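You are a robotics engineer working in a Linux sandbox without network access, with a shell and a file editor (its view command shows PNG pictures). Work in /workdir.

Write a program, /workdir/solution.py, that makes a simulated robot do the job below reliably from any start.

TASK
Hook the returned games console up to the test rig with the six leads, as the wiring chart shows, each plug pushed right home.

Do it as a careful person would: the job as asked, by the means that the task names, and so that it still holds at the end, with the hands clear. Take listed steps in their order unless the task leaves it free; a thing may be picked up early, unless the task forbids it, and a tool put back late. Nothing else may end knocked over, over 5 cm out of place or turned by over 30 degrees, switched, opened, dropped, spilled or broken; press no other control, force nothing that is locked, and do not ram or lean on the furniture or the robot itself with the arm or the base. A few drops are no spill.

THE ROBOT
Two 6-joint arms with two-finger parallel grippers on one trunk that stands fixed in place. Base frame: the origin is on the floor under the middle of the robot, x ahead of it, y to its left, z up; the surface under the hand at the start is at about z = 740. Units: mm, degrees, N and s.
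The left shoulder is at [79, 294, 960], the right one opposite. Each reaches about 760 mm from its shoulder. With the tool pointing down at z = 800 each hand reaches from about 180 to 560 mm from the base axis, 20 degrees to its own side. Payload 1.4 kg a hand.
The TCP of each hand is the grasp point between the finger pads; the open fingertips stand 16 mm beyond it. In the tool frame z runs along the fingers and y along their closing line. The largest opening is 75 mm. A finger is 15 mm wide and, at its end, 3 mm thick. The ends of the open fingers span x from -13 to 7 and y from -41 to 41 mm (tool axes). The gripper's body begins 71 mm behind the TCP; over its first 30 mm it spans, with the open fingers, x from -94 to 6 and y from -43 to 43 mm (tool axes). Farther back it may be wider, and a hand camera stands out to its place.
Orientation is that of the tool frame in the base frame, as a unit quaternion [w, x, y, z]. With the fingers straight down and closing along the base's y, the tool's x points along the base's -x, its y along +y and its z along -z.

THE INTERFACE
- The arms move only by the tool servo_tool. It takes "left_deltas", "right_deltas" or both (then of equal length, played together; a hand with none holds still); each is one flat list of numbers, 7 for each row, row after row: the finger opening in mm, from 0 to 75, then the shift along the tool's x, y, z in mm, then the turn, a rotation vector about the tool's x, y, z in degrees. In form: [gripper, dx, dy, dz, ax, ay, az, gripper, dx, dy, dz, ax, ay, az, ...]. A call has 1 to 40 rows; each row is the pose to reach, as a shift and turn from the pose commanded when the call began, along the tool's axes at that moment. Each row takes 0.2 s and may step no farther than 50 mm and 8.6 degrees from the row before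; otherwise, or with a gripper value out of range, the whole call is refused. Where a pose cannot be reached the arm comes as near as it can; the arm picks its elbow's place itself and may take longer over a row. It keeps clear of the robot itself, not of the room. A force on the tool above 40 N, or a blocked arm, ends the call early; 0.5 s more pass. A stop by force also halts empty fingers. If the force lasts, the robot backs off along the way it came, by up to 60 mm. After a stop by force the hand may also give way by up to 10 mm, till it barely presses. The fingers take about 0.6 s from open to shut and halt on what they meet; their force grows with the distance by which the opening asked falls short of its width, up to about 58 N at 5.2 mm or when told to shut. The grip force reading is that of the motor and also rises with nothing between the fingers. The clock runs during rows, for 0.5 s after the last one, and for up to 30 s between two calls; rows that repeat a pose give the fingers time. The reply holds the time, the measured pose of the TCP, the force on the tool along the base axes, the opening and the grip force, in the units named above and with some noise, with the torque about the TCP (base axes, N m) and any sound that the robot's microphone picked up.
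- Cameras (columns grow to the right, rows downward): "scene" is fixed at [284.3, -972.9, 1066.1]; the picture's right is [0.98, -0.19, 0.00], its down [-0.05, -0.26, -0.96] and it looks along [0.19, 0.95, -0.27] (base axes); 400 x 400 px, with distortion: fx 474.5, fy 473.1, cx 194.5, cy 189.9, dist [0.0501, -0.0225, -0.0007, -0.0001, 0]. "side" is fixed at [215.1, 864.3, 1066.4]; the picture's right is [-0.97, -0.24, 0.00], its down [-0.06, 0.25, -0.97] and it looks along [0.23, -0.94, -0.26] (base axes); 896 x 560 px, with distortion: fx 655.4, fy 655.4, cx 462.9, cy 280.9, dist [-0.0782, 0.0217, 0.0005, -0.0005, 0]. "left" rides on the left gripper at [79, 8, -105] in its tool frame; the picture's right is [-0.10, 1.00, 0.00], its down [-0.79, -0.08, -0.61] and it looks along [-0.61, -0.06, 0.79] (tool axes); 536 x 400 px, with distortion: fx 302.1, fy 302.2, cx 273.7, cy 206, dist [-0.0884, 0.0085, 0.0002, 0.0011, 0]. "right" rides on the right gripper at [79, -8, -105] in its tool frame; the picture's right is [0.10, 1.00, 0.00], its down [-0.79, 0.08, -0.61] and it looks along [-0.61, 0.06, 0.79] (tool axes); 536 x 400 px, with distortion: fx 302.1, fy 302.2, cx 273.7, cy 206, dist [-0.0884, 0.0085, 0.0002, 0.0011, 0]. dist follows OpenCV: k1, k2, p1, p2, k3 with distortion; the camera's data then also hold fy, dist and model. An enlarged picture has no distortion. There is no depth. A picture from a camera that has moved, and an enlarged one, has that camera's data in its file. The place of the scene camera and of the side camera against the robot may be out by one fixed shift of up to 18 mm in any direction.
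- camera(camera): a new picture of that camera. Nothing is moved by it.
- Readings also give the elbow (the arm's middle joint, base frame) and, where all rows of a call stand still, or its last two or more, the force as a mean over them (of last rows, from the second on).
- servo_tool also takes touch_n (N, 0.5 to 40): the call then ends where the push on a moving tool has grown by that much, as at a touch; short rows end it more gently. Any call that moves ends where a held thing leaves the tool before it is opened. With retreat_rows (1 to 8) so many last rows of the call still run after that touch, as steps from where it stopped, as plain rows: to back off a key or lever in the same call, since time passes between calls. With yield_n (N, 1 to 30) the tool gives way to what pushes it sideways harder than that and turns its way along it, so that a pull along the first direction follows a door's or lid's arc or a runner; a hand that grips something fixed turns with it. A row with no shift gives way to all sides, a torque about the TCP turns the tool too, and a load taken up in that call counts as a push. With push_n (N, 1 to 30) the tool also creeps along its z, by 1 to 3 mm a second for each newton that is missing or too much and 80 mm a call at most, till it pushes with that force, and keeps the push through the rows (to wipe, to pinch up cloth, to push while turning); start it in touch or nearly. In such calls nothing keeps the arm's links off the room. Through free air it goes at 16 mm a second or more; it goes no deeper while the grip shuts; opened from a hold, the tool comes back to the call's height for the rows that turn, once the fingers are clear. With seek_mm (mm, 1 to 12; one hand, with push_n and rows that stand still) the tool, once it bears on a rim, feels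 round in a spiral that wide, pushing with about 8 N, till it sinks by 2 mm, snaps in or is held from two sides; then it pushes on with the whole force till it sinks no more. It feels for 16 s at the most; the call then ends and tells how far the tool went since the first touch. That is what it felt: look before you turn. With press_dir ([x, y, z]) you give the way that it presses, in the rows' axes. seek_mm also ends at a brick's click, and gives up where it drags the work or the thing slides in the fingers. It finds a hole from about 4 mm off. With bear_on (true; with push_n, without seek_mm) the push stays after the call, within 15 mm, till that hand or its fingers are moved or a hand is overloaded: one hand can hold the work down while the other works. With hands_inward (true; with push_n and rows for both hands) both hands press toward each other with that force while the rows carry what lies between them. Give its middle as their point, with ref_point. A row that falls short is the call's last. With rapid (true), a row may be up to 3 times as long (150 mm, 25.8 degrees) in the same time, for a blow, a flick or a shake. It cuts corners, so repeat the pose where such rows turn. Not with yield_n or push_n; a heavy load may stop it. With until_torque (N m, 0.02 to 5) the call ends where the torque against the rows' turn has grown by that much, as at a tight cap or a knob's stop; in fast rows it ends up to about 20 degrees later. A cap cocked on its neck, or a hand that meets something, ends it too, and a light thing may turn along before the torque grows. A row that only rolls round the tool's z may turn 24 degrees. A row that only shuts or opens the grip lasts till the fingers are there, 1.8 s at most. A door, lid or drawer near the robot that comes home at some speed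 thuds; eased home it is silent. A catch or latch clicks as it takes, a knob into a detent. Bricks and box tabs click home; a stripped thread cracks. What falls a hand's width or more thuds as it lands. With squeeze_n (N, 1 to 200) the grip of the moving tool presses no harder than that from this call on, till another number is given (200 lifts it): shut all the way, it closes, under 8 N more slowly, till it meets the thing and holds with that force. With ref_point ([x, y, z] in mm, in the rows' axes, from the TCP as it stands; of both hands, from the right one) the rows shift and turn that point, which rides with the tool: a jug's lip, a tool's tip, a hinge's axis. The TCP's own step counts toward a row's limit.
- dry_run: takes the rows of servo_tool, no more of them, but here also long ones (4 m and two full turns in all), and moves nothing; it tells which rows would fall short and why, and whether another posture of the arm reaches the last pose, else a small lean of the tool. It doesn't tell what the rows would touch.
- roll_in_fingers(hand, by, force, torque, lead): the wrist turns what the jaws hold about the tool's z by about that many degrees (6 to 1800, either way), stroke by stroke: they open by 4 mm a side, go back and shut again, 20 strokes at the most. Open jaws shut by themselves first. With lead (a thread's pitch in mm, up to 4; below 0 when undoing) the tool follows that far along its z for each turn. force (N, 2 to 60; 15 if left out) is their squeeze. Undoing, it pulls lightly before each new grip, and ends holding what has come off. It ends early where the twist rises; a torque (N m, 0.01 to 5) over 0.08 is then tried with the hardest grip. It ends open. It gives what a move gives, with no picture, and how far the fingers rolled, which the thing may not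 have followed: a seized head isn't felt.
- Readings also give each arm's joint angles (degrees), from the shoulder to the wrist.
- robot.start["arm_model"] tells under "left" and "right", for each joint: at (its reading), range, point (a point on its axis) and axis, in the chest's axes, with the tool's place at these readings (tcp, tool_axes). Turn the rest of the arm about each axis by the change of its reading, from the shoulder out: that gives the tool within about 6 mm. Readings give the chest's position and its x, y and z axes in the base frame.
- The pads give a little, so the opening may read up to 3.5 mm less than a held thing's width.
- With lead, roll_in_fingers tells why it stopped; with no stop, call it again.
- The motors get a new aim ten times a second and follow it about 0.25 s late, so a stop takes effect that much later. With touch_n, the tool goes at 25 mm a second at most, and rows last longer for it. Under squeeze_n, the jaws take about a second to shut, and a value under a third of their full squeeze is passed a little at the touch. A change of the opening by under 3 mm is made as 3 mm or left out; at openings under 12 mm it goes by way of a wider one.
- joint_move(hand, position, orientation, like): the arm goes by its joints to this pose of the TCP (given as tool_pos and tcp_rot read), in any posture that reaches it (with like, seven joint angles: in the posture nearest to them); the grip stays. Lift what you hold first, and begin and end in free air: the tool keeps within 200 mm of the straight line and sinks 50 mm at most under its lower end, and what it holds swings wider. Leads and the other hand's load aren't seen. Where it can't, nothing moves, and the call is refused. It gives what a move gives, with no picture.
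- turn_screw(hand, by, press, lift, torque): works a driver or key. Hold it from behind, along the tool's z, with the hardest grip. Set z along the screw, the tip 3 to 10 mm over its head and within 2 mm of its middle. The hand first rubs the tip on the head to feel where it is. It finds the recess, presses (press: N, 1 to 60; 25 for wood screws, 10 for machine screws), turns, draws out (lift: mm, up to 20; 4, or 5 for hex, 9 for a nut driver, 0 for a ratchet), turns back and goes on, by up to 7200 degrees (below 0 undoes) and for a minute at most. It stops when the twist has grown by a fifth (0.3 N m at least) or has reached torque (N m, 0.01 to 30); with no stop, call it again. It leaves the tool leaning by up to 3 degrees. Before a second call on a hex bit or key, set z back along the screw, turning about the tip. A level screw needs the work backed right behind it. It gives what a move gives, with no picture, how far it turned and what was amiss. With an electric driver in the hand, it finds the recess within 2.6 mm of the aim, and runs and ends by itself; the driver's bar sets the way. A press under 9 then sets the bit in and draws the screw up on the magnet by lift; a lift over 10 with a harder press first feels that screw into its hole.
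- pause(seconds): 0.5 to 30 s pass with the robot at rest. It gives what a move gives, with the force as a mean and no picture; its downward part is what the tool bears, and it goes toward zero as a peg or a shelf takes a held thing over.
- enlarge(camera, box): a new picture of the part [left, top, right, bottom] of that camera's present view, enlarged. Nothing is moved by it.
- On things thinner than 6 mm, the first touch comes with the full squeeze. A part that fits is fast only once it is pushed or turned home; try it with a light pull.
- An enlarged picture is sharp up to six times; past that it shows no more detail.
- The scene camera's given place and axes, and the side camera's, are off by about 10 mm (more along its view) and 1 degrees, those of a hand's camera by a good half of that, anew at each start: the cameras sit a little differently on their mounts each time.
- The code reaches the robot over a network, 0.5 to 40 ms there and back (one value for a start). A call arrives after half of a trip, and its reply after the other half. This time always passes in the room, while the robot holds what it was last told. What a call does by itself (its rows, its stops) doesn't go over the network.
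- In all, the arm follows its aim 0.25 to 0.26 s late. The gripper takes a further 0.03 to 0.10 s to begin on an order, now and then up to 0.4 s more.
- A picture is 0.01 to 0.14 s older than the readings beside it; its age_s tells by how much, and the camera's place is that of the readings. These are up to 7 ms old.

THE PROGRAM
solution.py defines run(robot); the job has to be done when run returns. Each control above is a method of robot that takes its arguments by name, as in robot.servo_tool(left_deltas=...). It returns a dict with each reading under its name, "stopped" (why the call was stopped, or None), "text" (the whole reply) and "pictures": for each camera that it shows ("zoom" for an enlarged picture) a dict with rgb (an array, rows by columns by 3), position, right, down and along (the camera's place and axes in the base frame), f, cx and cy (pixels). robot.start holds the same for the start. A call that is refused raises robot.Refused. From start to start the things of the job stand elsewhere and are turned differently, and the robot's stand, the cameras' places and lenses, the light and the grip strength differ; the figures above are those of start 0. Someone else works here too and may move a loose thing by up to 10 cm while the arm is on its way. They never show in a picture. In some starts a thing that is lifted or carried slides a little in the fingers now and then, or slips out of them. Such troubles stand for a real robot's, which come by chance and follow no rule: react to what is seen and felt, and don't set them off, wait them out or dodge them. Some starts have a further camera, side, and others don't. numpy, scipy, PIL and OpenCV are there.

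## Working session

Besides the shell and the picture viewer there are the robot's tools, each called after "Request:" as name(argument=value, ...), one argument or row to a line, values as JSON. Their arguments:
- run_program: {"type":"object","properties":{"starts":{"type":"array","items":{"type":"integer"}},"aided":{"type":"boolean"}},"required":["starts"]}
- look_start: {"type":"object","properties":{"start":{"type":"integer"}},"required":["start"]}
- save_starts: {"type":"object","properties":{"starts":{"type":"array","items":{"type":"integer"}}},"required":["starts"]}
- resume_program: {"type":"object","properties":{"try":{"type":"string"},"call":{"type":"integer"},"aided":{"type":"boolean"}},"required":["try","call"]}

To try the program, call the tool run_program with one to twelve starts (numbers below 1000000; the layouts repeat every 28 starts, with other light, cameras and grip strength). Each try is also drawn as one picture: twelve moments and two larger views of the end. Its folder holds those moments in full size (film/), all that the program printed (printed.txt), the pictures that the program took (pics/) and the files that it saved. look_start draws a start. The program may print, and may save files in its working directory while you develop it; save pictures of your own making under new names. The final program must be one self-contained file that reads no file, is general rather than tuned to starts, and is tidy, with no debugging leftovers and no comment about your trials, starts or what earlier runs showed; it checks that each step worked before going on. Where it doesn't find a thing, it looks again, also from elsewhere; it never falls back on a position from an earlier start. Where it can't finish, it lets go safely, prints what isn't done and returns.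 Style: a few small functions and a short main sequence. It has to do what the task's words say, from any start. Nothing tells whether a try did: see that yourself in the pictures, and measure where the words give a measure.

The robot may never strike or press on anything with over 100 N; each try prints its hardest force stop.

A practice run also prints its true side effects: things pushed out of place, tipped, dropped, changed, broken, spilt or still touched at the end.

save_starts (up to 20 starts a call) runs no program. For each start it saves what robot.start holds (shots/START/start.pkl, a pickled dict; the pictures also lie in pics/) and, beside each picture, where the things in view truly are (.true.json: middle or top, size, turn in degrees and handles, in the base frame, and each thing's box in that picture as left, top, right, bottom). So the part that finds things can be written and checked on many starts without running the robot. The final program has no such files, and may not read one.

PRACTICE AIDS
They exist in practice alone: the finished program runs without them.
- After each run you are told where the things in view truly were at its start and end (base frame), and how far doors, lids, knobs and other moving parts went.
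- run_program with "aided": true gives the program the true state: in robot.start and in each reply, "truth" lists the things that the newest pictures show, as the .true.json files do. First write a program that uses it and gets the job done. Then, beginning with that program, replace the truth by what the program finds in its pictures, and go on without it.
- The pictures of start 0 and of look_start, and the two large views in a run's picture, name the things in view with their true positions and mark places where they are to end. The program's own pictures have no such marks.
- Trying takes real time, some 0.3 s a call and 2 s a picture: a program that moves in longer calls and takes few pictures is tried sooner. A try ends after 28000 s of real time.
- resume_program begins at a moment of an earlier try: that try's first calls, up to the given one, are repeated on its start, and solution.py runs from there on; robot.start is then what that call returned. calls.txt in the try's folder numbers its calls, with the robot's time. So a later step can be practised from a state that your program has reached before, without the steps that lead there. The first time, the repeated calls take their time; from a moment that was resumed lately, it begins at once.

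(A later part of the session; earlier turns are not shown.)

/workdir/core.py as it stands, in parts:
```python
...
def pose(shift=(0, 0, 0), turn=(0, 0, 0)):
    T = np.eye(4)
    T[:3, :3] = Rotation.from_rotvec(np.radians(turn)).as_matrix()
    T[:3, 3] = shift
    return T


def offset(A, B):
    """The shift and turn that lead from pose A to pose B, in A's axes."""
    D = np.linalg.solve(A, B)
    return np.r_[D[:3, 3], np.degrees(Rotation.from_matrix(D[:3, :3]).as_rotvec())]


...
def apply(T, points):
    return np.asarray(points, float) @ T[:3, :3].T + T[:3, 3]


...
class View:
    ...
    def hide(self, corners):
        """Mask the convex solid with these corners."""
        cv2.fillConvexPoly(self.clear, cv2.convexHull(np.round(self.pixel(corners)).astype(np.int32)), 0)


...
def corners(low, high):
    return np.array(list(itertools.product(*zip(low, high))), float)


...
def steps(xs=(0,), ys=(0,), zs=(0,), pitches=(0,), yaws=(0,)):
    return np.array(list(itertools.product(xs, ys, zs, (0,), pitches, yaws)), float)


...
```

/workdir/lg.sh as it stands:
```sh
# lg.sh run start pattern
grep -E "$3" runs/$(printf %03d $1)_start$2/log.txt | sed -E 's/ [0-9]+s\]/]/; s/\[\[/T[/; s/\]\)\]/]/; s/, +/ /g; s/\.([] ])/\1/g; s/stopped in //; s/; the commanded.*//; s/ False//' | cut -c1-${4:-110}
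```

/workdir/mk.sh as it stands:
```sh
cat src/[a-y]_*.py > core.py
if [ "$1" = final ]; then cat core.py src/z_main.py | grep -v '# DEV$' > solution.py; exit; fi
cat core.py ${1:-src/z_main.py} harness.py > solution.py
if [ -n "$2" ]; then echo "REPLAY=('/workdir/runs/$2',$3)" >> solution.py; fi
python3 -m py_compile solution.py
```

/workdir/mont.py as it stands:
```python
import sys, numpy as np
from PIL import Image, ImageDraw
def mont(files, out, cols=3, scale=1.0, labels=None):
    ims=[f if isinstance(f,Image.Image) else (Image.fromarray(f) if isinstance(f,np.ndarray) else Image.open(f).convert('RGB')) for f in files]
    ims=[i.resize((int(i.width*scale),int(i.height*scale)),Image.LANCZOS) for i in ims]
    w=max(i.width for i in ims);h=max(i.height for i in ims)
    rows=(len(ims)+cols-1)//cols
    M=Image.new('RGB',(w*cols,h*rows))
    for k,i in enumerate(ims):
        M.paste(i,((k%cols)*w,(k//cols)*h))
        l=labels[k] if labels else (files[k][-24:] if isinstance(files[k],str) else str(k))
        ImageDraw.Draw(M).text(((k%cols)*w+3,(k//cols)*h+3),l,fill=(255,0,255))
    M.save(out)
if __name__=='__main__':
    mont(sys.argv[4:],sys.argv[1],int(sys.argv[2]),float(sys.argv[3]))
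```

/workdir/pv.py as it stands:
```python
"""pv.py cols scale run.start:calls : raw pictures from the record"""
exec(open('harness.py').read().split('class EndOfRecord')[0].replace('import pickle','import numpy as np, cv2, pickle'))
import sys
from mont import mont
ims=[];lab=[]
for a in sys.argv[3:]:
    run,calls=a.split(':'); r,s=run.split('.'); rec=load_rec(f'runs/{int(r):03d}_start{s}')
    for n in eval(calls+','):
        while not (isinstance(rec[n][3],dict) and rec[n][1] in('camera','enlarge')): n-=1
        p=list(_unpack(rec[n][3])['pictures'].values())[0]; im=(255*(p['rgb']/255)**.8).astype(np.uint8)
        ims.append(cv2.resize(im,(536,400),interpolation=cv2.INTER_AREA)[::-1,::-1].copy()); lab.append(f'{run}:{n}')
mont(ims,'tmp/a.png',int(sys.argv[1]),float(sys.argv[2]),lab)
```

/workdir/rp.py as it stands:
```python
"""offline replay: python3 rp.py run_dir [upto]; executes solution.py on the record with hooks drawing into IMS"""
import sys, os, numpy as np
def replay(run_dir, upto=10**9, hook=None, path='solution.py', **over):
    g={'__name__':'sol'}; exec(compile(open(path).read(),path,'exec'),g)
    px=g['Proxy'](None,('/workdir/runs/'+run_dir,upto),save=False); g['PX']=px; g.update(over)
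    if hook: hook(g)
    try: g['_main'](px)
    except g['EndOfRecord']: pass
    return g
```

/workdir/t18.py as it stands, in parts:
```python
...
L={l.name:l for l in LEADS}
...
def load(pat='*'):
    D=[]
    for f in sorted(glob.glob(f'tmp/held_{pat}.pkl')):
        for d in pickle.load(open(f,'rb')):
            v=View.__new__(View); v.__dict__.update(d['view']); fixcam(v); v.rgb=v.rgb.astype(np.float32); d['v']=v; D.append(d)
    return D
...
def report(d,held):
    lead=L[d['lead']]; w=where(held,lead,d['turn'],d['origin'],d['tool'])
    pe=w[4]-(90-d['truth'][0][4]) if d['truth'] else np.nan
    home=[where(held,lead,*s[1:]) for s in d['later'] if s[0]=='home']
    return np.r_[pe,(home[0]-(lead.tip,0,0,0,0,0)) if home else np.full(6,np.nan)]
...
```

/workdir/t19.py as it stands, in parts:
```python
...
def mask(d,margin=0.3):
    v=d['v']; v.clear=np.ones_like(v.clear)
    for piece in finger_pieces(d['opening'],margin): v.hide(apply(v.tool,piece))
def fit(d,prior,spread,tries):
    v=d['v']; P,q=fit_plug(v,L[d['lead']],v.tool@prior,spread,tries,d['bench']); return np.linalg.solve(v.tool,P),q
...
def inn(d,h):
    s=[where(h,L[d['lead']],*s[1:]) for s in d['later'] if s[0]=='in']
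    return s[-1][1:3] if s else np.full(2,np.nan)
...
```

View /workdir/runs/022_start0/film.png

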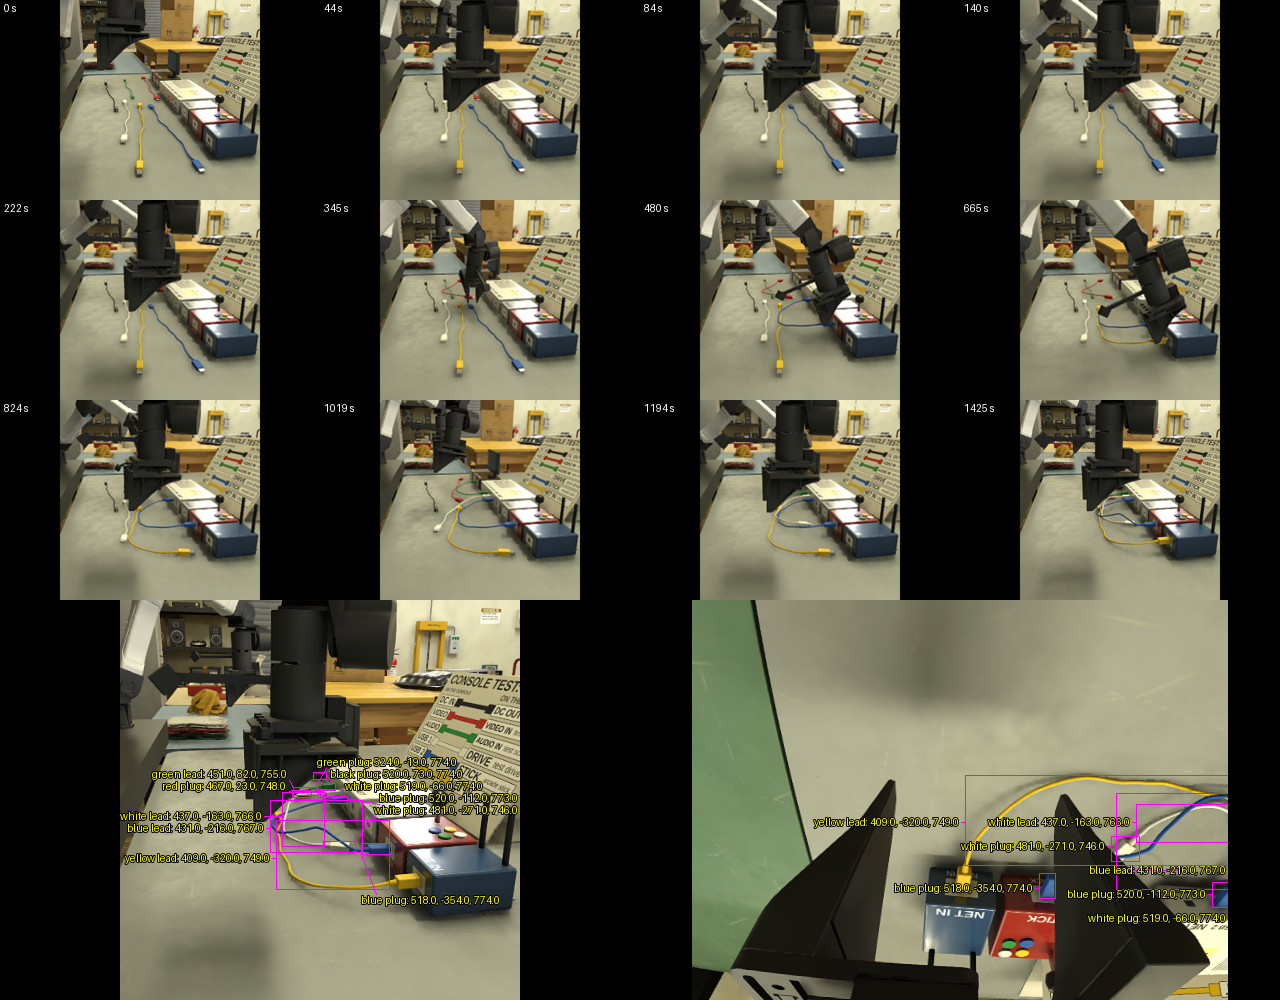

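```bash
cd /workdir; sh lg.sh 22 0 '==|FAILED|PECK|PUSH|TOUCH|STOP|HEARD|hold|width' 120 | head -90; ls runs | tail -12
```

```text
[60] == red VIDEO
[60] hold [(12 0 25 5)]
[63] hold [(12 0 25 6)]
[65] hold [(12 0 25 8)]
[69] width -0.3
[83] TOUCH red [0.5 0.5 6.3 0.1 1 -0.3] T[503 25 781 1 88]
[96] PECK (0 0) [2.7 -0.5 0.1 -0.1 -0 -0.4] T[505 24 774 1 90]
[98] PUSH 16 0 0 [4.7 -0.3 0.4 0.2 0.7 -0.1] T[507 24 775 1 88]
[100] PUSH 22 0 0 [5.5 -0.4 1.5 0 -0.2 1.8] T[515 26 775 2 88]
[101] STOP row 10 (left hand): the arm was blocked
[102] PUSH 28 0 0 [5.4 -0.4 1.7 -1.4 0.8 1.7] T[515 26 776 2 87]
[103] STOP row 9 (left hand): the arm was blocked
[104] PUSH 34 0 0 [5.7 -0.4 1.4 -2 1.4 -0.5] T[515 27 776 0 86]
[105] STOP row 9 (left hand): the force on the tool passed its limit at 40 N (the readings are from after the stop)
[106] PUSH 34 3 0 [5.5 -0.1 1 -1.7 4 -0.2] T[515 27 777 0 84]
[107] STOP row 10 (left hand): the arm was blocked
[108] PUSH 34 -3 0 [5.1 -0.2 1 -1.7 -1.3 -0.8] T[514 28 774 -1 89]
[109] STOP row 10 (left hand): the arm was blocked
[110] PUSH 34 0 3 [5.3 -0.3 1.2 -1.5 0.7 1.5] T[514 27 775 2 87]
[111] STOP row 9 (left hand): the arm was blocked
[112] PUSH 34 0 -3 [5.6 -0.6 1.5 -1.8 1.9 -2.6] T[514 28 776 -2 86]
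[127] PECK (0 0) [3.1 -0.2 -0.1 0.1 -0.3 -0.8] T[512 28 774 -1 90]
[129] PUSH 16 0 0 [3.3 -0.1 -0.2 0.5 0.7 -0.9] T[512 28 774 -1 89]
[131] PUSH 22 0 0 [3.4 -0.4 0.1 0.6 0.7 -1 ] T[512 28 774 -1 89]
[132] STOP row 10 (left hand): the arm was blocked
[133] PUSH 28 0 0 [-5.1 3.8 0.5 0.7 3.1 -1 ] T[504 33 777 -1 87]
[156] PECK (0 -1) [3.1 -0.4 0.2 -0 -0.4 -0.5] T[512 28 774 0 90]
[158] PUSH 16 0 0 [3.4 -0.3 0.3 0.2 0.7 -0.7] T[512 28 775 -1 89]
[160] PUSH 22 0 0 [3.4 -0.3 0.4 0.1 0.7 -0.7] T[512 28 775 -1 89]
[161] STOP row 10 (left hand): the arm was blocked
[162] PUSH 28 0 0 [-4.5 3.3 0.7 -0.1 2.7 -0.6] T[505 33 776 0 87]
[182] PECK (0 1) [3.2 -0.4 1.4 -0.4 -0.1 -0.6] T[512 28 775 0 88]
[184] PUSH 16 0 0 [3.5 -0.5 1.2 -0.2 0.9 -0.8] T[512 28 775 -1 87]
[186] PUSH 22 0 0 [3.5 -0.6 1.2 -0.2 0.9 -0.8] T[512 28 775 -1 87]
[187] STOP row 10 (left hand): the arm was blocked
[188] PUSH 28 0 0 [-4.2 2.9 1 -0 3 -0.5] T[504 32 776 0 85]
[199] PECK (1 0) [1.1 0.9 -0.3 -0.2 0.2 -0.3] T[510 29 774 0 87]
[205] FAILED red the socket isn't to be seen
[224] == blue USB 2
[224] hold [(0 0 25 36)]
[227] hold [(0 0 25 38)]
[229] hold [(0 0 25 38)]
[235] width -0.8
[249] TOUCH blue [2.8 1 6.1 0.3 0.3 0.2] T[510 -111 782 -1 88]
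[256] PECK (0 0) [0.1 -0.8 -0.6 0.2 0.2 0.1] T[510 -112 773 -2 88]
[266] PECK (0 0) [0.4 -0.5 -0.9 0.1 0.3 0.1] T[510 -112 773 -2 88]
[275] PECK (0 -1) [4 1.2 -0.4 0.4 -0.3 0.3] T[514 -110 774 -1 91]
[276] HEARD snap
[277] PUSH 16 0 0 [8.5 1.2 -0 0.2 0 -0.1] True T[520 -111 774 -1 90]
[292] == blue STICK
[292] hold [(0 0 25 42)]
[295] hold [(0 0 25 38)]
[297] hold [(0 0 25 40)]
[301] width -0.8
[313] TOUCH blue [4.9 -0.6 7.5 -0.5 -0.4 -0.2] T[509 -357 784 -1 88]
[321] PECK (0 0) [2.7 1.4 1.2 -0.1 -0.1 -0.3] T[512 -355 775 -1 87]
[323] PUSH 16 0 0 [2.9 1.1 1 0 1 -0.7] T[512 -354 775 -2 86]
[324] STOP row 7 (right hand): the arm was blocked
[325] PUSH 22 0 0 [3.9 1.2 1 0.2 0.9 -0.7] T[514 -354 775 -2 87]
[326] STOP row 10 (right hand): the arm was blocked
[327] PUSH 28 0 0 [4.8 0.9 1.3 0.3 0.5 -1.2] T[514 -354 775 -2 87]
[328] STOP row 9 (right hand): the arm was blocked
[329] PUSH 34 0 0 [5.8 1.4 1.6 0.3 -0.5 -1.2] T[515 -354 775 -2 87]
[330] STOP row 9 (right hand): the force on the tool passed its limit at 40 N (the readings are from after the stop)
[331] PUSH 34 3 0 [5.8 1 0.9 1 2.7 -1.8] T[515 -354 776 -3 85]
[332] HEARD snap
[332] STOP row 10 (right hand): the arm was blocked
[333] PUSH 34 -3 0 [8.5 1.5 1.3 -0.2 -3 -0.7] True T[518 -354 774 -2 90]
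[350] == yellow NET IN
[350] hold [(0 0 25 144)]
[353] hold [(0 0 25 133)]
[355] hold [(0 0 25 135)]
[360] width -0.7
[372] TOUCH yellow [4.3 -0.4 7.3 0.2 -0.4 -0.1] []
[385] PECK (0 0) [0.8 -0.2 -0.7 0.3 0.3 -0.6] []
[395] PECK (0 0) [0.3 -1.2 0.1 0.4 0 -0.8] []
[406] PECK (0 -1) [1.3 0 -1.1 0.4 0.1 -0.5] []
[424] PECK (0 1) [0.3 -0.9 0.5 0.2 0.2 -0.6] []
[436] PECK (1 0) [3.6 1.7 1.4 0.3 -0.8 -0.4] []
[438] PUSH 16 0 0 [4.9 1.6 1.3 0.6 0.4 -0.6] []
[440] PUSH 22 0 0 [4.9 1.5 1.3 0.6 0.4 -0.7] []
[441] STOP row 9 (right hand): the arm was blocked
[442] PUSH 28 0 0 [5.1 1.6 1.5 0.7 0.4 -1 ] []
[443] STOP row 9 (right hand): the arm was blocked
[444] PUSH 34 0 0 [5.8 1.3 1.3 0.7 0 -1.2] []
[445] STOP row 9 (right hand): the arm was blocked
[446] PUSH 34 3 0 [6.5 1.3 1.1 1.1 1.9 -1.2] []
[447] STOP row 10 (right hand): the arm was blocked
[448] PUSH 34 -3 0 [7.2 1.3 2 0.2 -1.5 -1.7] []
[449] STOP row 9 (right hand): the arm was blocked
018_start9
019_start0
019_start8
020_start0
020_start8
021_start0
021_start8
022_start0
022_start2
022_start8
022_start9
023_start0
```

```bash
cd /workdir; ls *.py | tr '\n' ' '; cat t18.py; ls runs/023*; tail -60 runs/023_start0/log.txt | cut -c1-170 | grep -v line | tail -25
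```

```text
a5.py ba.py ba2.py base.py core.py dbg.py ds.py ds2.py ds3.py dv.py e1.py e10.py e11.py e12.py e13.py e14.py e14b.py e15.py e2.py e3.py e4.py e5.py e6.py e7.py e8.py e8_base.py e9.py harness.py lg.py mont.py o1.py o2.py o3.py pv.py rp.py sh.py solution.py sv.py t1.py t10.py t11.py t12.py t13.py t14.py t15.py t16.py t17.py t18.py t19.py t2.py t20.py t21.py t22.py t23.py t3.py t3a.py t4.py t5.py t6.py t7.py t8.py t9.py vw.py x_common.py from core import *
import core,glob,pickle,sys
from multiprocessing import Pool
np.set_printoptions(precision=1,suppress=True,linewidth=200,sign=' ')
L={l.name:l for l in LEADS}
def fixcam(v):
    if 'camera' not in v.__dict__: v.camera=pose(v.__dict__['eye']); v.camera[:3,:3]=v.axes
def load(pat='*'):
    D=[]
    for f in sorted(glob.glob(f'tmp/held_{pat}.pkl')):
        for d in pickle.load(open(f,'rb')):
            v=View.__new__(View); v.__dict__.update(d['view']); fixcam(v); v.rgb=v.rgb.astype(np.float32); d['v']=v; D.append(d)
    return D
def where(held,lead,turn,origin,tool):
    sq=turn.T@tool; sq[:3,3]=tool[:3,3]-origin
    return offset(np.eye(4),sq@held@pose((lead.tip,0,0)))
def report(d,held):
    lead=L[d['lead']]; w=where(held,lead,d['turn'],d['origin'],d['tool'])
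    pe=w[4]-(90-d['truth'][0][4]) if d['truth'] else np.nan
    home=[where(held,lead,*s[1:]) for s in d['later'] if s[0]=='home']
    return np.r_[pe,(home[0]-(lead.tip,0,0,0,0,0)) if home else np.full(6,np.nan)]
if __name__=='__main__':
    D=load()
    for d in D:
        print(d['run'][-6:],d['n'],d['lead'],d['side'][0],'picked: pitch err %.1f'%report(d,d['picked'])[0],'tool y,x',d['picked'][:2,3][::-1],'resc',report(d,d['rescaled']),'d',offset(d['picked'],d['rescaled']))
calls.txt
film
film.png
log.txt
pics
printed.txt
rec.pkl
solution.py
[110 128s] face [0.5 0.8 -0.1 -0.2 0.4 0. ] 17 0
[110 128s] PUSH 34 0 3 [5.3 -0.3 1.2 -1.5 0.7 1.5] False [[514., 27., 775., 2., 87.])]
[111 131s] STOP stopped in row 9 (left hand): the arm was blocked; the commanded pose is now the measured one []
[112 131s] face [-0.3 -0.3 -0.3 0.3 -0.3 -0.1] 19 0
[112 131s] PUSH 34 0 -3 [5.6 -0.6 1.5 -1.8 1.9 -2.6] False [[514., 28., 776., -2., 86.])]
[118 142s] face [-0.6 -1. -1.4 -0.2 0.1 -0.1] 19 0
[118 142s] at [-18.3 6.1 4. 2.1 2.3 -0.5] [[491., 34., 779., 0., 86.])]
[123 154s] face [-0.2 0. 0.7 -0.1 -0.1 -0. ] 19 0
[123 154s] at [-6.4 -0.3 -0.8 0.2 0.2 0.1] [[502., 27., 773., 0., 88.])]
[125 157s] face [0.1 -0.2 -0. -0. 0. -0. ] 19 0
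[125 157s] at [-5.8 0.5 -0. -0.3 0.3 0. ] [[503., 28., 774., 0., 88.])]
[127 161s] face [3.4 2.1 1.6 0.1 -0.5 0.5] 18 0
[127 161s] PECK (0, 0) [3.1 -0.2 -0.1 0.1 -0.3 -0.8] [[512., 28., 774., -1., 90.])]
[129 176s] face [2.4 1.3 0.7 0.1 -0.4 0.2] 18 0
[130 176s] held [-0.5 0.3 -0. 2. -0.1 0.1] 0.84 w -1.1
[130 176s] GO 16 (0, 0, 0) [3.5 -0.5 0.1 0.1 0. -0.9] False [-26.6 6.6 0. ] [[512., 28., 774., -1., 89.])]
[131 178s] STOP stopped in row 3 (left hand): the arm was blocked; the commanded pose is now the measured one []
[132 178s] face [-5. -2.2 -2. -0.1 0.8 -0.5] 18 0
[133 178s] held [-0.8 0.3 -0.1 2. 0.5 0.1] 0.83 w -1.1
[133 178s] GO 22 (0, 0, 0) [1.1 0.9 0.4 -0. 1.2 -0.7] False [-3.6 0.9 -1.5] [[510., 29., 775., -1., 88.])]
[134 181s] HEARD snap
[134 181s] STOP stopped in row 6 (left hand): the arm was blocked; the commanded pose is now the measured one []
[135 181s] face [-0. -0. 0.5 0. 0. 0.1] 17 0
[136 181s] held [-0.1 0.3 -0.3 2.5 -0.8 0.3] 0.87 w -1.1
[136 181s] GO 22 (-2, 0, 0) [9.4 -0.9 0.2 -3. -1. -0.6] True [-2. 0.5 -3.1] [[518., 27., 774., -1., 90.])]
```

```bash
cd /workdir; grep -l push_n *.py; grep -h -o "push_n=[^)]*" e*.py | sort | uniq -c | head; cat e15.py; cat t17.py | head -30; python3 pv.py 3 0.8 22.0:82,95,127,249,275,321
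```

```text
e9.py
      1 push_n=25, seek_mm=8, press_dir=d
      1 push_n=30, press_dir=d
_push_home = push_home
def push_home(dock):
    if not PX.live: return _push_home(dock)
    hand = dock.hand; snaps = hand.snaps; F = 22
    def go(force, ang, rows):
        place = (min(dock.where()[0] + 2, dock.lead.tip), *dock.where()[1:3])
        a0, a1 = hand.aim, dock.aim(place, force, ang)
        hand.send(*[moved(a0, offset(a0, a1) * s) for s in np.linspace(0, 1, rows + 1)[1:]], speed=240, may_stop=True)
        dock.see(12, (8, 5, 3, 1.5, 1.5, 3))
        h = see_held(hand, dock.lead, dock.held)
        say('  GO', force, ang, dock.where(), hand.snaps > snaps, hand.force, truth_near(dock))
        if hand.snaps > snaps: raise SystemExit
    go(16, (0, 0, 0), 3); go(F, (0, 0, 0), 3)
    for ang in [(-2,0,0),(-4,0,0),(-6,0,0),(0,0,0),(2,0,0),(4,0,0),(6,0,0),(0,0,0),(0,-2,0),(0,-4,0),(0,2,0),(0,0,2),(0,0,-2)]: go(F, ang, 3)
    go(30, (0,0,0), 3); go(36, (0,0,0), 3); go(42, (0,0,0), 3)
    raise SystemExit
exec(open('harness.py').read().split('class EndOfRecord')[0].replace('import pickle','import numpy as np, cv2, pickle'))
rec=load_rec('runs/022_start0')
for n in (129,):
    r=rec[n][3]; t=r['truth']; t=t['things'] if isinstance(t,dict) else t
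    print(r.keys())
    for x in t:
        if 'red' in x['name'] or 'onsole' in x['name']: print(x)
print(rec[101][3]['text']); print(rec[105][3]['text'][:400])
```

View /workdir/tmp/a.png

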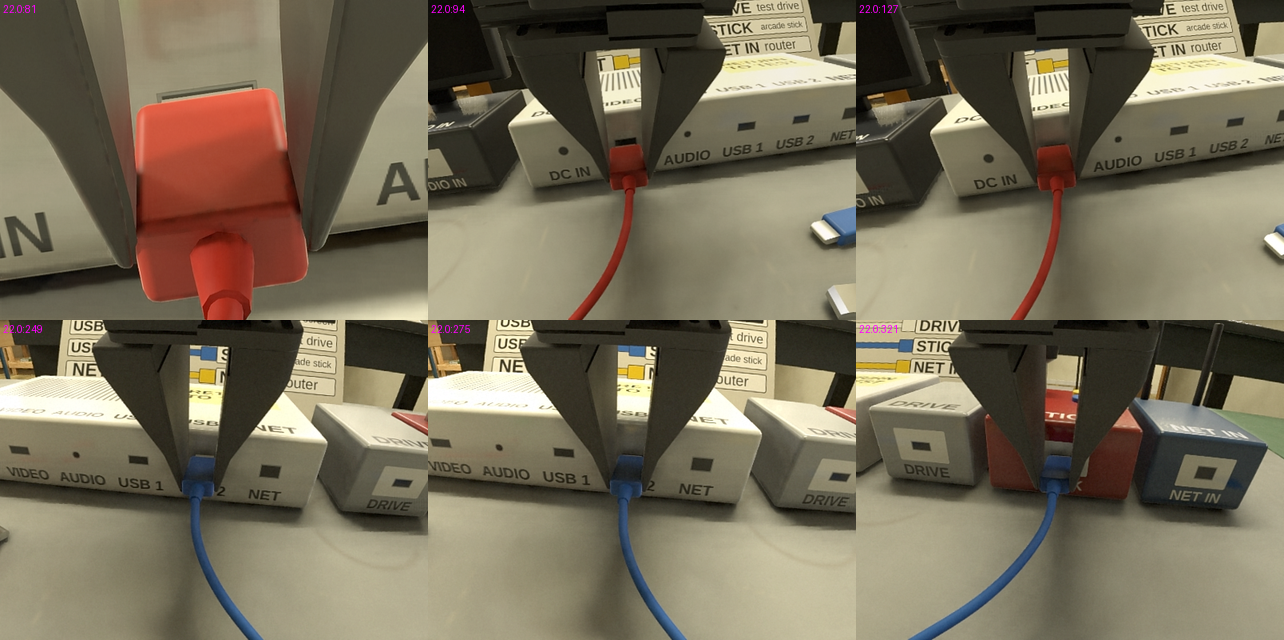

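```bash
cd /workdir; ls -lt t*.py | head -6; cat t20.py; echo ----; cat t21.py | head -30; sh mk.sh; python3 t19.py | cut -c1-190
```

```text
-rw-r--r-- 1 agent agent 1639 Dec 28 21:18 t23.py
-rw-r--r-- 1 agent agent  650 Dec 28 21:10 t22.py
-rw-r--r-- 1 agent agent  726 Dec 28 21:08 t21.py
-rw-r--r-- 1 agent agent 2008 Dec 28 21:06 t19.py
-rw-r--r-- 1 agent agent 1273 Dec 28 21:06 t18.py
-rw-r--r-- 1 agent agent  292 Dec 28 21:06 t20.py
from rp import *
import pickle
out={}
for st in (0,2,8,9):
    g=replay(f'022_start{st}',upto=32); L=[l for l in g['_LOG'] if 'camera roll' in l]; print(st,L)
    for side,l in zip(('left','right'),L): out[f'022_start{st}',side]=float(l.split()[4])
pickle.dump(out,open('tmp/roll.pkl','wb'))
----
from rp import *
import pickle,cv2
from multiprocessing import Pool
def one(run):
    cv2.setNumThreads(1); out=[]
    def hook(g):
        of=g['fit_face']; H=g['Hand']
        def fit(v,name,*a):
            r=of(v,name,*a)
            if len(r[1])>=15 and a[-1]>=8: out.append((run,g['PX'].n,name,r[0],len(r[1]),dict(v.__dict__,rgb=v.rgb.astype(np.float16))))
            return r
        g['fit_face']=fit
    try: replay(run,hook=hook,path='tmp/old22.py')
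    except Exception as e: print(repr(e)[:80])
    return out
if __name__=='__main__':
    R=sum(Pool(2).map(one,['022_start0','022_start8','022_start9','022_start2']),[]); pickle.dump(R,open('tmp/faces.pkl','wb')); print([(r[0][-1],r[1],r[2][0],r[4]) for r in R])
0 81 red q 0.86 dx 0.8 pe [-1.  -1.2 -0.7] in old/new [-0.4  1.4 -0.3  1.3] d [ 0.5 -0.1  1.1 -4.2  0.3 -0.1] cam roll 0.3
0 247 blue q 0.96 dx -0.9 pe [ 0.3  0.4  0.1] in old/new [ 1.2 -0.4 -0.2 -0.6] d [-1.3  0.2  0.1  0.6 -0.3 -0. ] cam roll -0.1
0 311 blue q 0.95 dx -1.6 pe [ 0.3  0.7  0.1] in old/new [ 1.4  1.2  0.   0.8] d [ 1.2  0.3 -0.3  0.7 -0.2 -0.2] cam roll -0.1
0 370 yellow q 0.74 dx -1.1 pe [ nan  nan  nan] in old/new [ 1.7  1.4 -0.   0.7] d [ 1.2  0.2  0.5  0.6  0.  -0.1] cam roll -0.1
0 539 green q 0.77 dx -0.0 pe [ 0.5  0.5  0.4] in old/new [-0.4 -0.2 -0.4 -0. ] d [-1.2  0.2  0.2 -2.  -0.2 -0. ] cam roll 0.3
0 587 green q 0.74 dx 0.0 pe [ 0.7  0.7  0.7] in old/new [-0.4  0.8 -0.7  0.3] d [ 0.3  0.1 -0.3 -1.2 -0.  -0. ] cam roll 0.3
0 638 white q 0.96 dx -0.5 pe [-0.7 -0.5 -0.7] in old/new [ 0.9  0.3 -0.4  0. ] d [-1.2  0.2  0.1  0.1 -0.  -0. ] cam roll -0.1
0 697 white q 0.76 dx 2.0 pe [ 3.3  4.8  1. ] in old/new [ nan  nan  nan  nan] d [ 1.6  0.   3.6  0.  -2.3 -0.1] cam roll -0.1
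0 742 black q 0.80 dx 1.8 pe [ 1.7  1.2  2.2] in old/new [-0.2 -0.  -0.  -0.8] d [-0.8  0.2 -0.  -1.8  0.5 -0.1] cam roll 0.3
0 789 black q 0.72 dx 2.2 pe [ 0.5 -0.1  1. ] in old/new [-0.7  0.8 -0.8 -0. ] d [-1.4  0.1  0.5 -0.8  0.4 -0.1] cam roll 0.3
0 841 red q 0.80 dx 5.0 pe [-0.3 -3.5 -1.4] in old/new [ nan  nan  nan  nan] d [ 0.9 -0.5 -0.6  0.9 -1.1  0.8] cam roll 0.3
0 892 yellow q 0.75 dx -0.5 pe [ nan  nan  nan] in old/new [-0.   0.6 -0.3  0.5] d [ 0.3  0.1 -0.3  0.1 -0.6 -0. ] cam roll -0.1
2 80 blue q 0.64 dx 1.0 pe [ 0.5 -0.4 -0.1] in old/new [ 0.9 -0.2  0.5 -0.6] d [ 2.1  0.7 -0.1  1.6 -0.6 -0.6] cam roll -0.3
2 134 blue q 0.73 dx 0.4 pe [ 1.   0.2  0.1] in old/new [ 0.3  0.4  0.5 -0.1] d [ 2.6  0.5 -0.3  1.4 -0.9 -0.2] cam roll -0.3
2 188 red q 0.80 dx 2.1 pe [-0.6 -1.6 -0.8] in old/new [-0.2  0.2 -0.2 -0.3] d [ 0.4 -0.5  0.5 -1.1 -0.1  0.3] cam roll -0.0
2 239 red q 0.70 dx 2.5 pe [ 0.3 -0.5  0.2] in old/new [-0.2  0.5 -0.5  0.1] d [ 1.3 -0.5 -0.  -1.2 -0.1 -0. ] cam roll -0.0
8 79 blue q 0.76 dx 0.0 pe [ 0.5 -0.6 -1.1] in old/new [ 0.3  0.2  0.2 -0.3] d [ 3.1  0.5  0.3 -0.2 -1.5 -0.4] cam roll 0.1
8 134 blue q 0.86 dx -0.2 pe [ 0.5  0.  -0.3] in old/new [ 0.6  0.2  0.5 -0.2] d [-0.3  0.6 -1.3  0.6 -0.7 -0.2] cam roll 0.1
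8 178 red q 0.73 dx 1.8 pe [ 0.3 -0.4 -0. ] in old/new [-0.5  0.2 -0.9 -0.2] d [ 0.4 -0.5 -0.3 -0.8 -0.3  0.5] cam roll 0.7
8 230 red q 0.68 dx 4.3 pe [ 0.3 -1.6 -0.1] in old/new [-0.1  0.5 -0.7  0.2] d [ 0.7 -0.4 -0.7 -2.  -0.4  0.3] cam roll 0.7
8 276 green q 0.71 dx 0.7 pe [ 0.6  0.1  0.4] in old/new [-0.5 -0.1  0.1 -0. ] d [-1.4  0.2 -0.1 -1.9 -0.3 -0. ] cam roll 0.7
8 325 green q 0.62 dx -0.4 pe [ 0.8  0.4 -0. ] in old/new [-0.3  0.5  0.3  0.2] d [ 0.9  0.1 -0.7 -0.9 -0.9 -0. ] cam roll 0.7
8 380 yellow q 0.81 dx -0.4 pe [ nan  nan  nan] in old/new [ nan  nan  nan  nan] d [-1.5 -0.  -1.1  0.3 -0.6 -0.1] cam roll 0.1
8 431 black q 0.85 dx 2.2 pe [ 1.4  0.9  1.9] in old/new [-0.5  0.9 -0.3  0.1] d [-1.5  0.2  0.1 -1.6  0.5 -0.1] cam roll 0.7
8 483 black q 0.79 dx 2.6 pe [-0.6 -0.6  1. ] in old/new [-0.6 -0.3 -0.1 -0.5] d [-3.4  0.2  0.2 -1.5  1.6 -0.1] cam roll 0.7
9 98 blue q 0.71 dx -0.1 pe [ 0.6 -1.1 -1.5] in old/new [ 0.2  0.5  0.4  0.1] d [ 3.5  0.5 -0.9 -0.6 -2.1 -0.6] cam roll -0.5
9 144 blue q 0.82 dx -0.8 pe [ 0.4  0.3 -0.5] in old/new [-0.1  0.4  0.2 -0. ] d [ 2.9  0.5 -1.4 -0.6 -0.9 -0.3] cam roll -0.5
9 200 black q 0.83 dx 1.5 pe [ 1.7  0.7  1.5] in old/new [-0.   0.3  0.6 -0.4] d [-2.1  0.2  0.3 -1.6 -0.2 -0. ] cam roll -0.1
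9 257 black q 0.49 dx 3.6 pe [ 2.6  0.2  0.7] in old/new [-0.3  0.7  0.6 -0.1] d [-6.7  0.3  3.6 -2.6 -1.9  0.1] cam roll -0.1
9 336 yellow q 0.74 dx 1.4 pe [ nan  nan  nan] in old/new [ nan  nan  nan  nan] d [ 1.   0.3  0.4 -0.1 -0.4 -0.2] cam roll -0.5
9 484 yellow q 0.86 dx 1.4 pe [ nan  nan  nan] in old/new [ nan  nan  nan  nan] d [-1.3  0.1 -0.2  0.5  0.8 -0.1] cam roll -0.5
9 572 white q 0.74 dx -2.7 pe [ 0.8 -0.4 -1.8] in old/new [ 0.3  0.1  0.6 -0.1] d [ 3.6  0.5 -1.5 -0.6 -2.6 -0.6] cam roll -0.5
[0.61, -0.04, 0.08, 0.09, 0.4, -0.05, 0.0] [0.92, 1.35, 0.96, 0.63, 0.47, 0.45, 0.45]
```

```bash
cd /workdir; ls src; cat > t24.py <<'E'
from t19 import *
def mask2(d,h,inset):
    mask(d); v=d['v']; l,w,hh=L[d['lead']].body
    if inset is None: return
    for s in (-1,1): v.hide(apply(v.tool@h,corners((-l-10,s*(w/2-inset),-hh/2-1),(10,s*(w/2+2),hh/2+1))))
def one(a):
    d,inset=a; lead=L[d['lead']]; v=d['v']; mask2(d,d['picked'],inset); eye=apply(np.linalg.inv(v.tool),v.eye)
    h0,q0=fit(d,d['picked'],(5,.2,1.5,8,2,.3),steps(np.arange(-9,9.1,1),pitches=(-6,-3,0,3,6)))
    dx=(np.linalg.solve(d['rescaled'],h0))[0,3]
    h1=h0@pose((-dx,0,0))
    h2,q2=fit(d,h1,(.8,.2,3.5,4,4.5,.3),steps(zs=np.arange(-6,6.1,1),pitches=(-4,0,4)))
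    return h0,q0,h2,q2,dx
if __name__=='__main__':
    cv2.setNumThreads(1); D=load()
    for inset in (None,0.3,1.2):
        R=Pool(2).map(one,[(d,inset) for d in D]); S=[]
        for d,(h0,q0,h2,q2,dx) in zip(D,R):
            S.append([report(d,h2)[0],*inn(d,h2),offset(d['picked'],h2)[3],q0,q2,dx,d['side']=='left'])
        S=np.array(S); print(inset,np.nanmean(S,0).round(2).tolist(),np.nanstd(S,0).round(2).tolist(),'minq',S[:,4:6].min(0).round(2).tolist())
        print(' roll L',S[S[:,-1]==1,3],'\n roll R',S[S[:,-1]==0,3])
E
python3 t24.py
```

```text
a_head.py
b_view.py
c_face.py
d_plug.py
d_spot.py
e_hand.py
f_find.py
g_pick.py
h_dock.py
z_main.py
None [0.13, -0.09, 0.05, -0.54, 0.77, 0.78, 0.88, 0.5] [0.93, 0.43, 0.45, 1.17, 0.1, 0.1, 1.68, 0.5] minq [0.49, 0.62]
 roll L [-4.3 -1.4 -0.8 -1.5 -1.   0.3 -1.  -1.2 -1.6 -0.5 -1.8 -1.2 -1.5 -1.4 -1.1 -2.6] 
 roll R [ 0.5  0.5  0.5  0.1 -0.   0.3  1.6  1.3 -0.1  0.7  0.4 -0.7 -0.7 -0.1  0.5  0.5]
0.3 [0.12, -0.16, 0.11, -0.57, 0.66, 0.67, 0.62, 0.5] [0.87, 0.54, 0.43, 1.49, 0.14, 0.13, 1.88, 0.5] minq [0.42, 0.43]
 roll L [-4.4 -0.6 -0.6  0.5  0.3 -0.5 -0.5 -1.  -1.5 -0.2 -1.6 -3.1 -2.  -2.2 -2.5 -3.7] 
 roll R [ 0.7  0.6  0.4  0.1 -0.4  0.4  1.3  1.4  1.4  0.5  1.5 -1.2 -0.6  0.7  0.4 -1.9]
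1.2 [0.36, -0.2, 0.18, -0.27, 0.53, 0.54, 0.03, 0.5] [1.85, 0.32, 0.41, 1.13, 0.14, 0.14, 1.85, 0.5] minq [0.28, 0.32]
 roll L [-4.2 -0.4 -0.4 -0.8 -0.5 -0.4 -0.7 -1.2 -1.9 -1.8 -0.9 -0.6 -1.2 -0.8 -0.6 -0.2] 
 roll R [ 0.6  0.7  0.5 -0.3 -0.2  0.6  2.9  0.6  0.7 -0.   0.   0.5  0.4  0.3  0.3  0.5]
```

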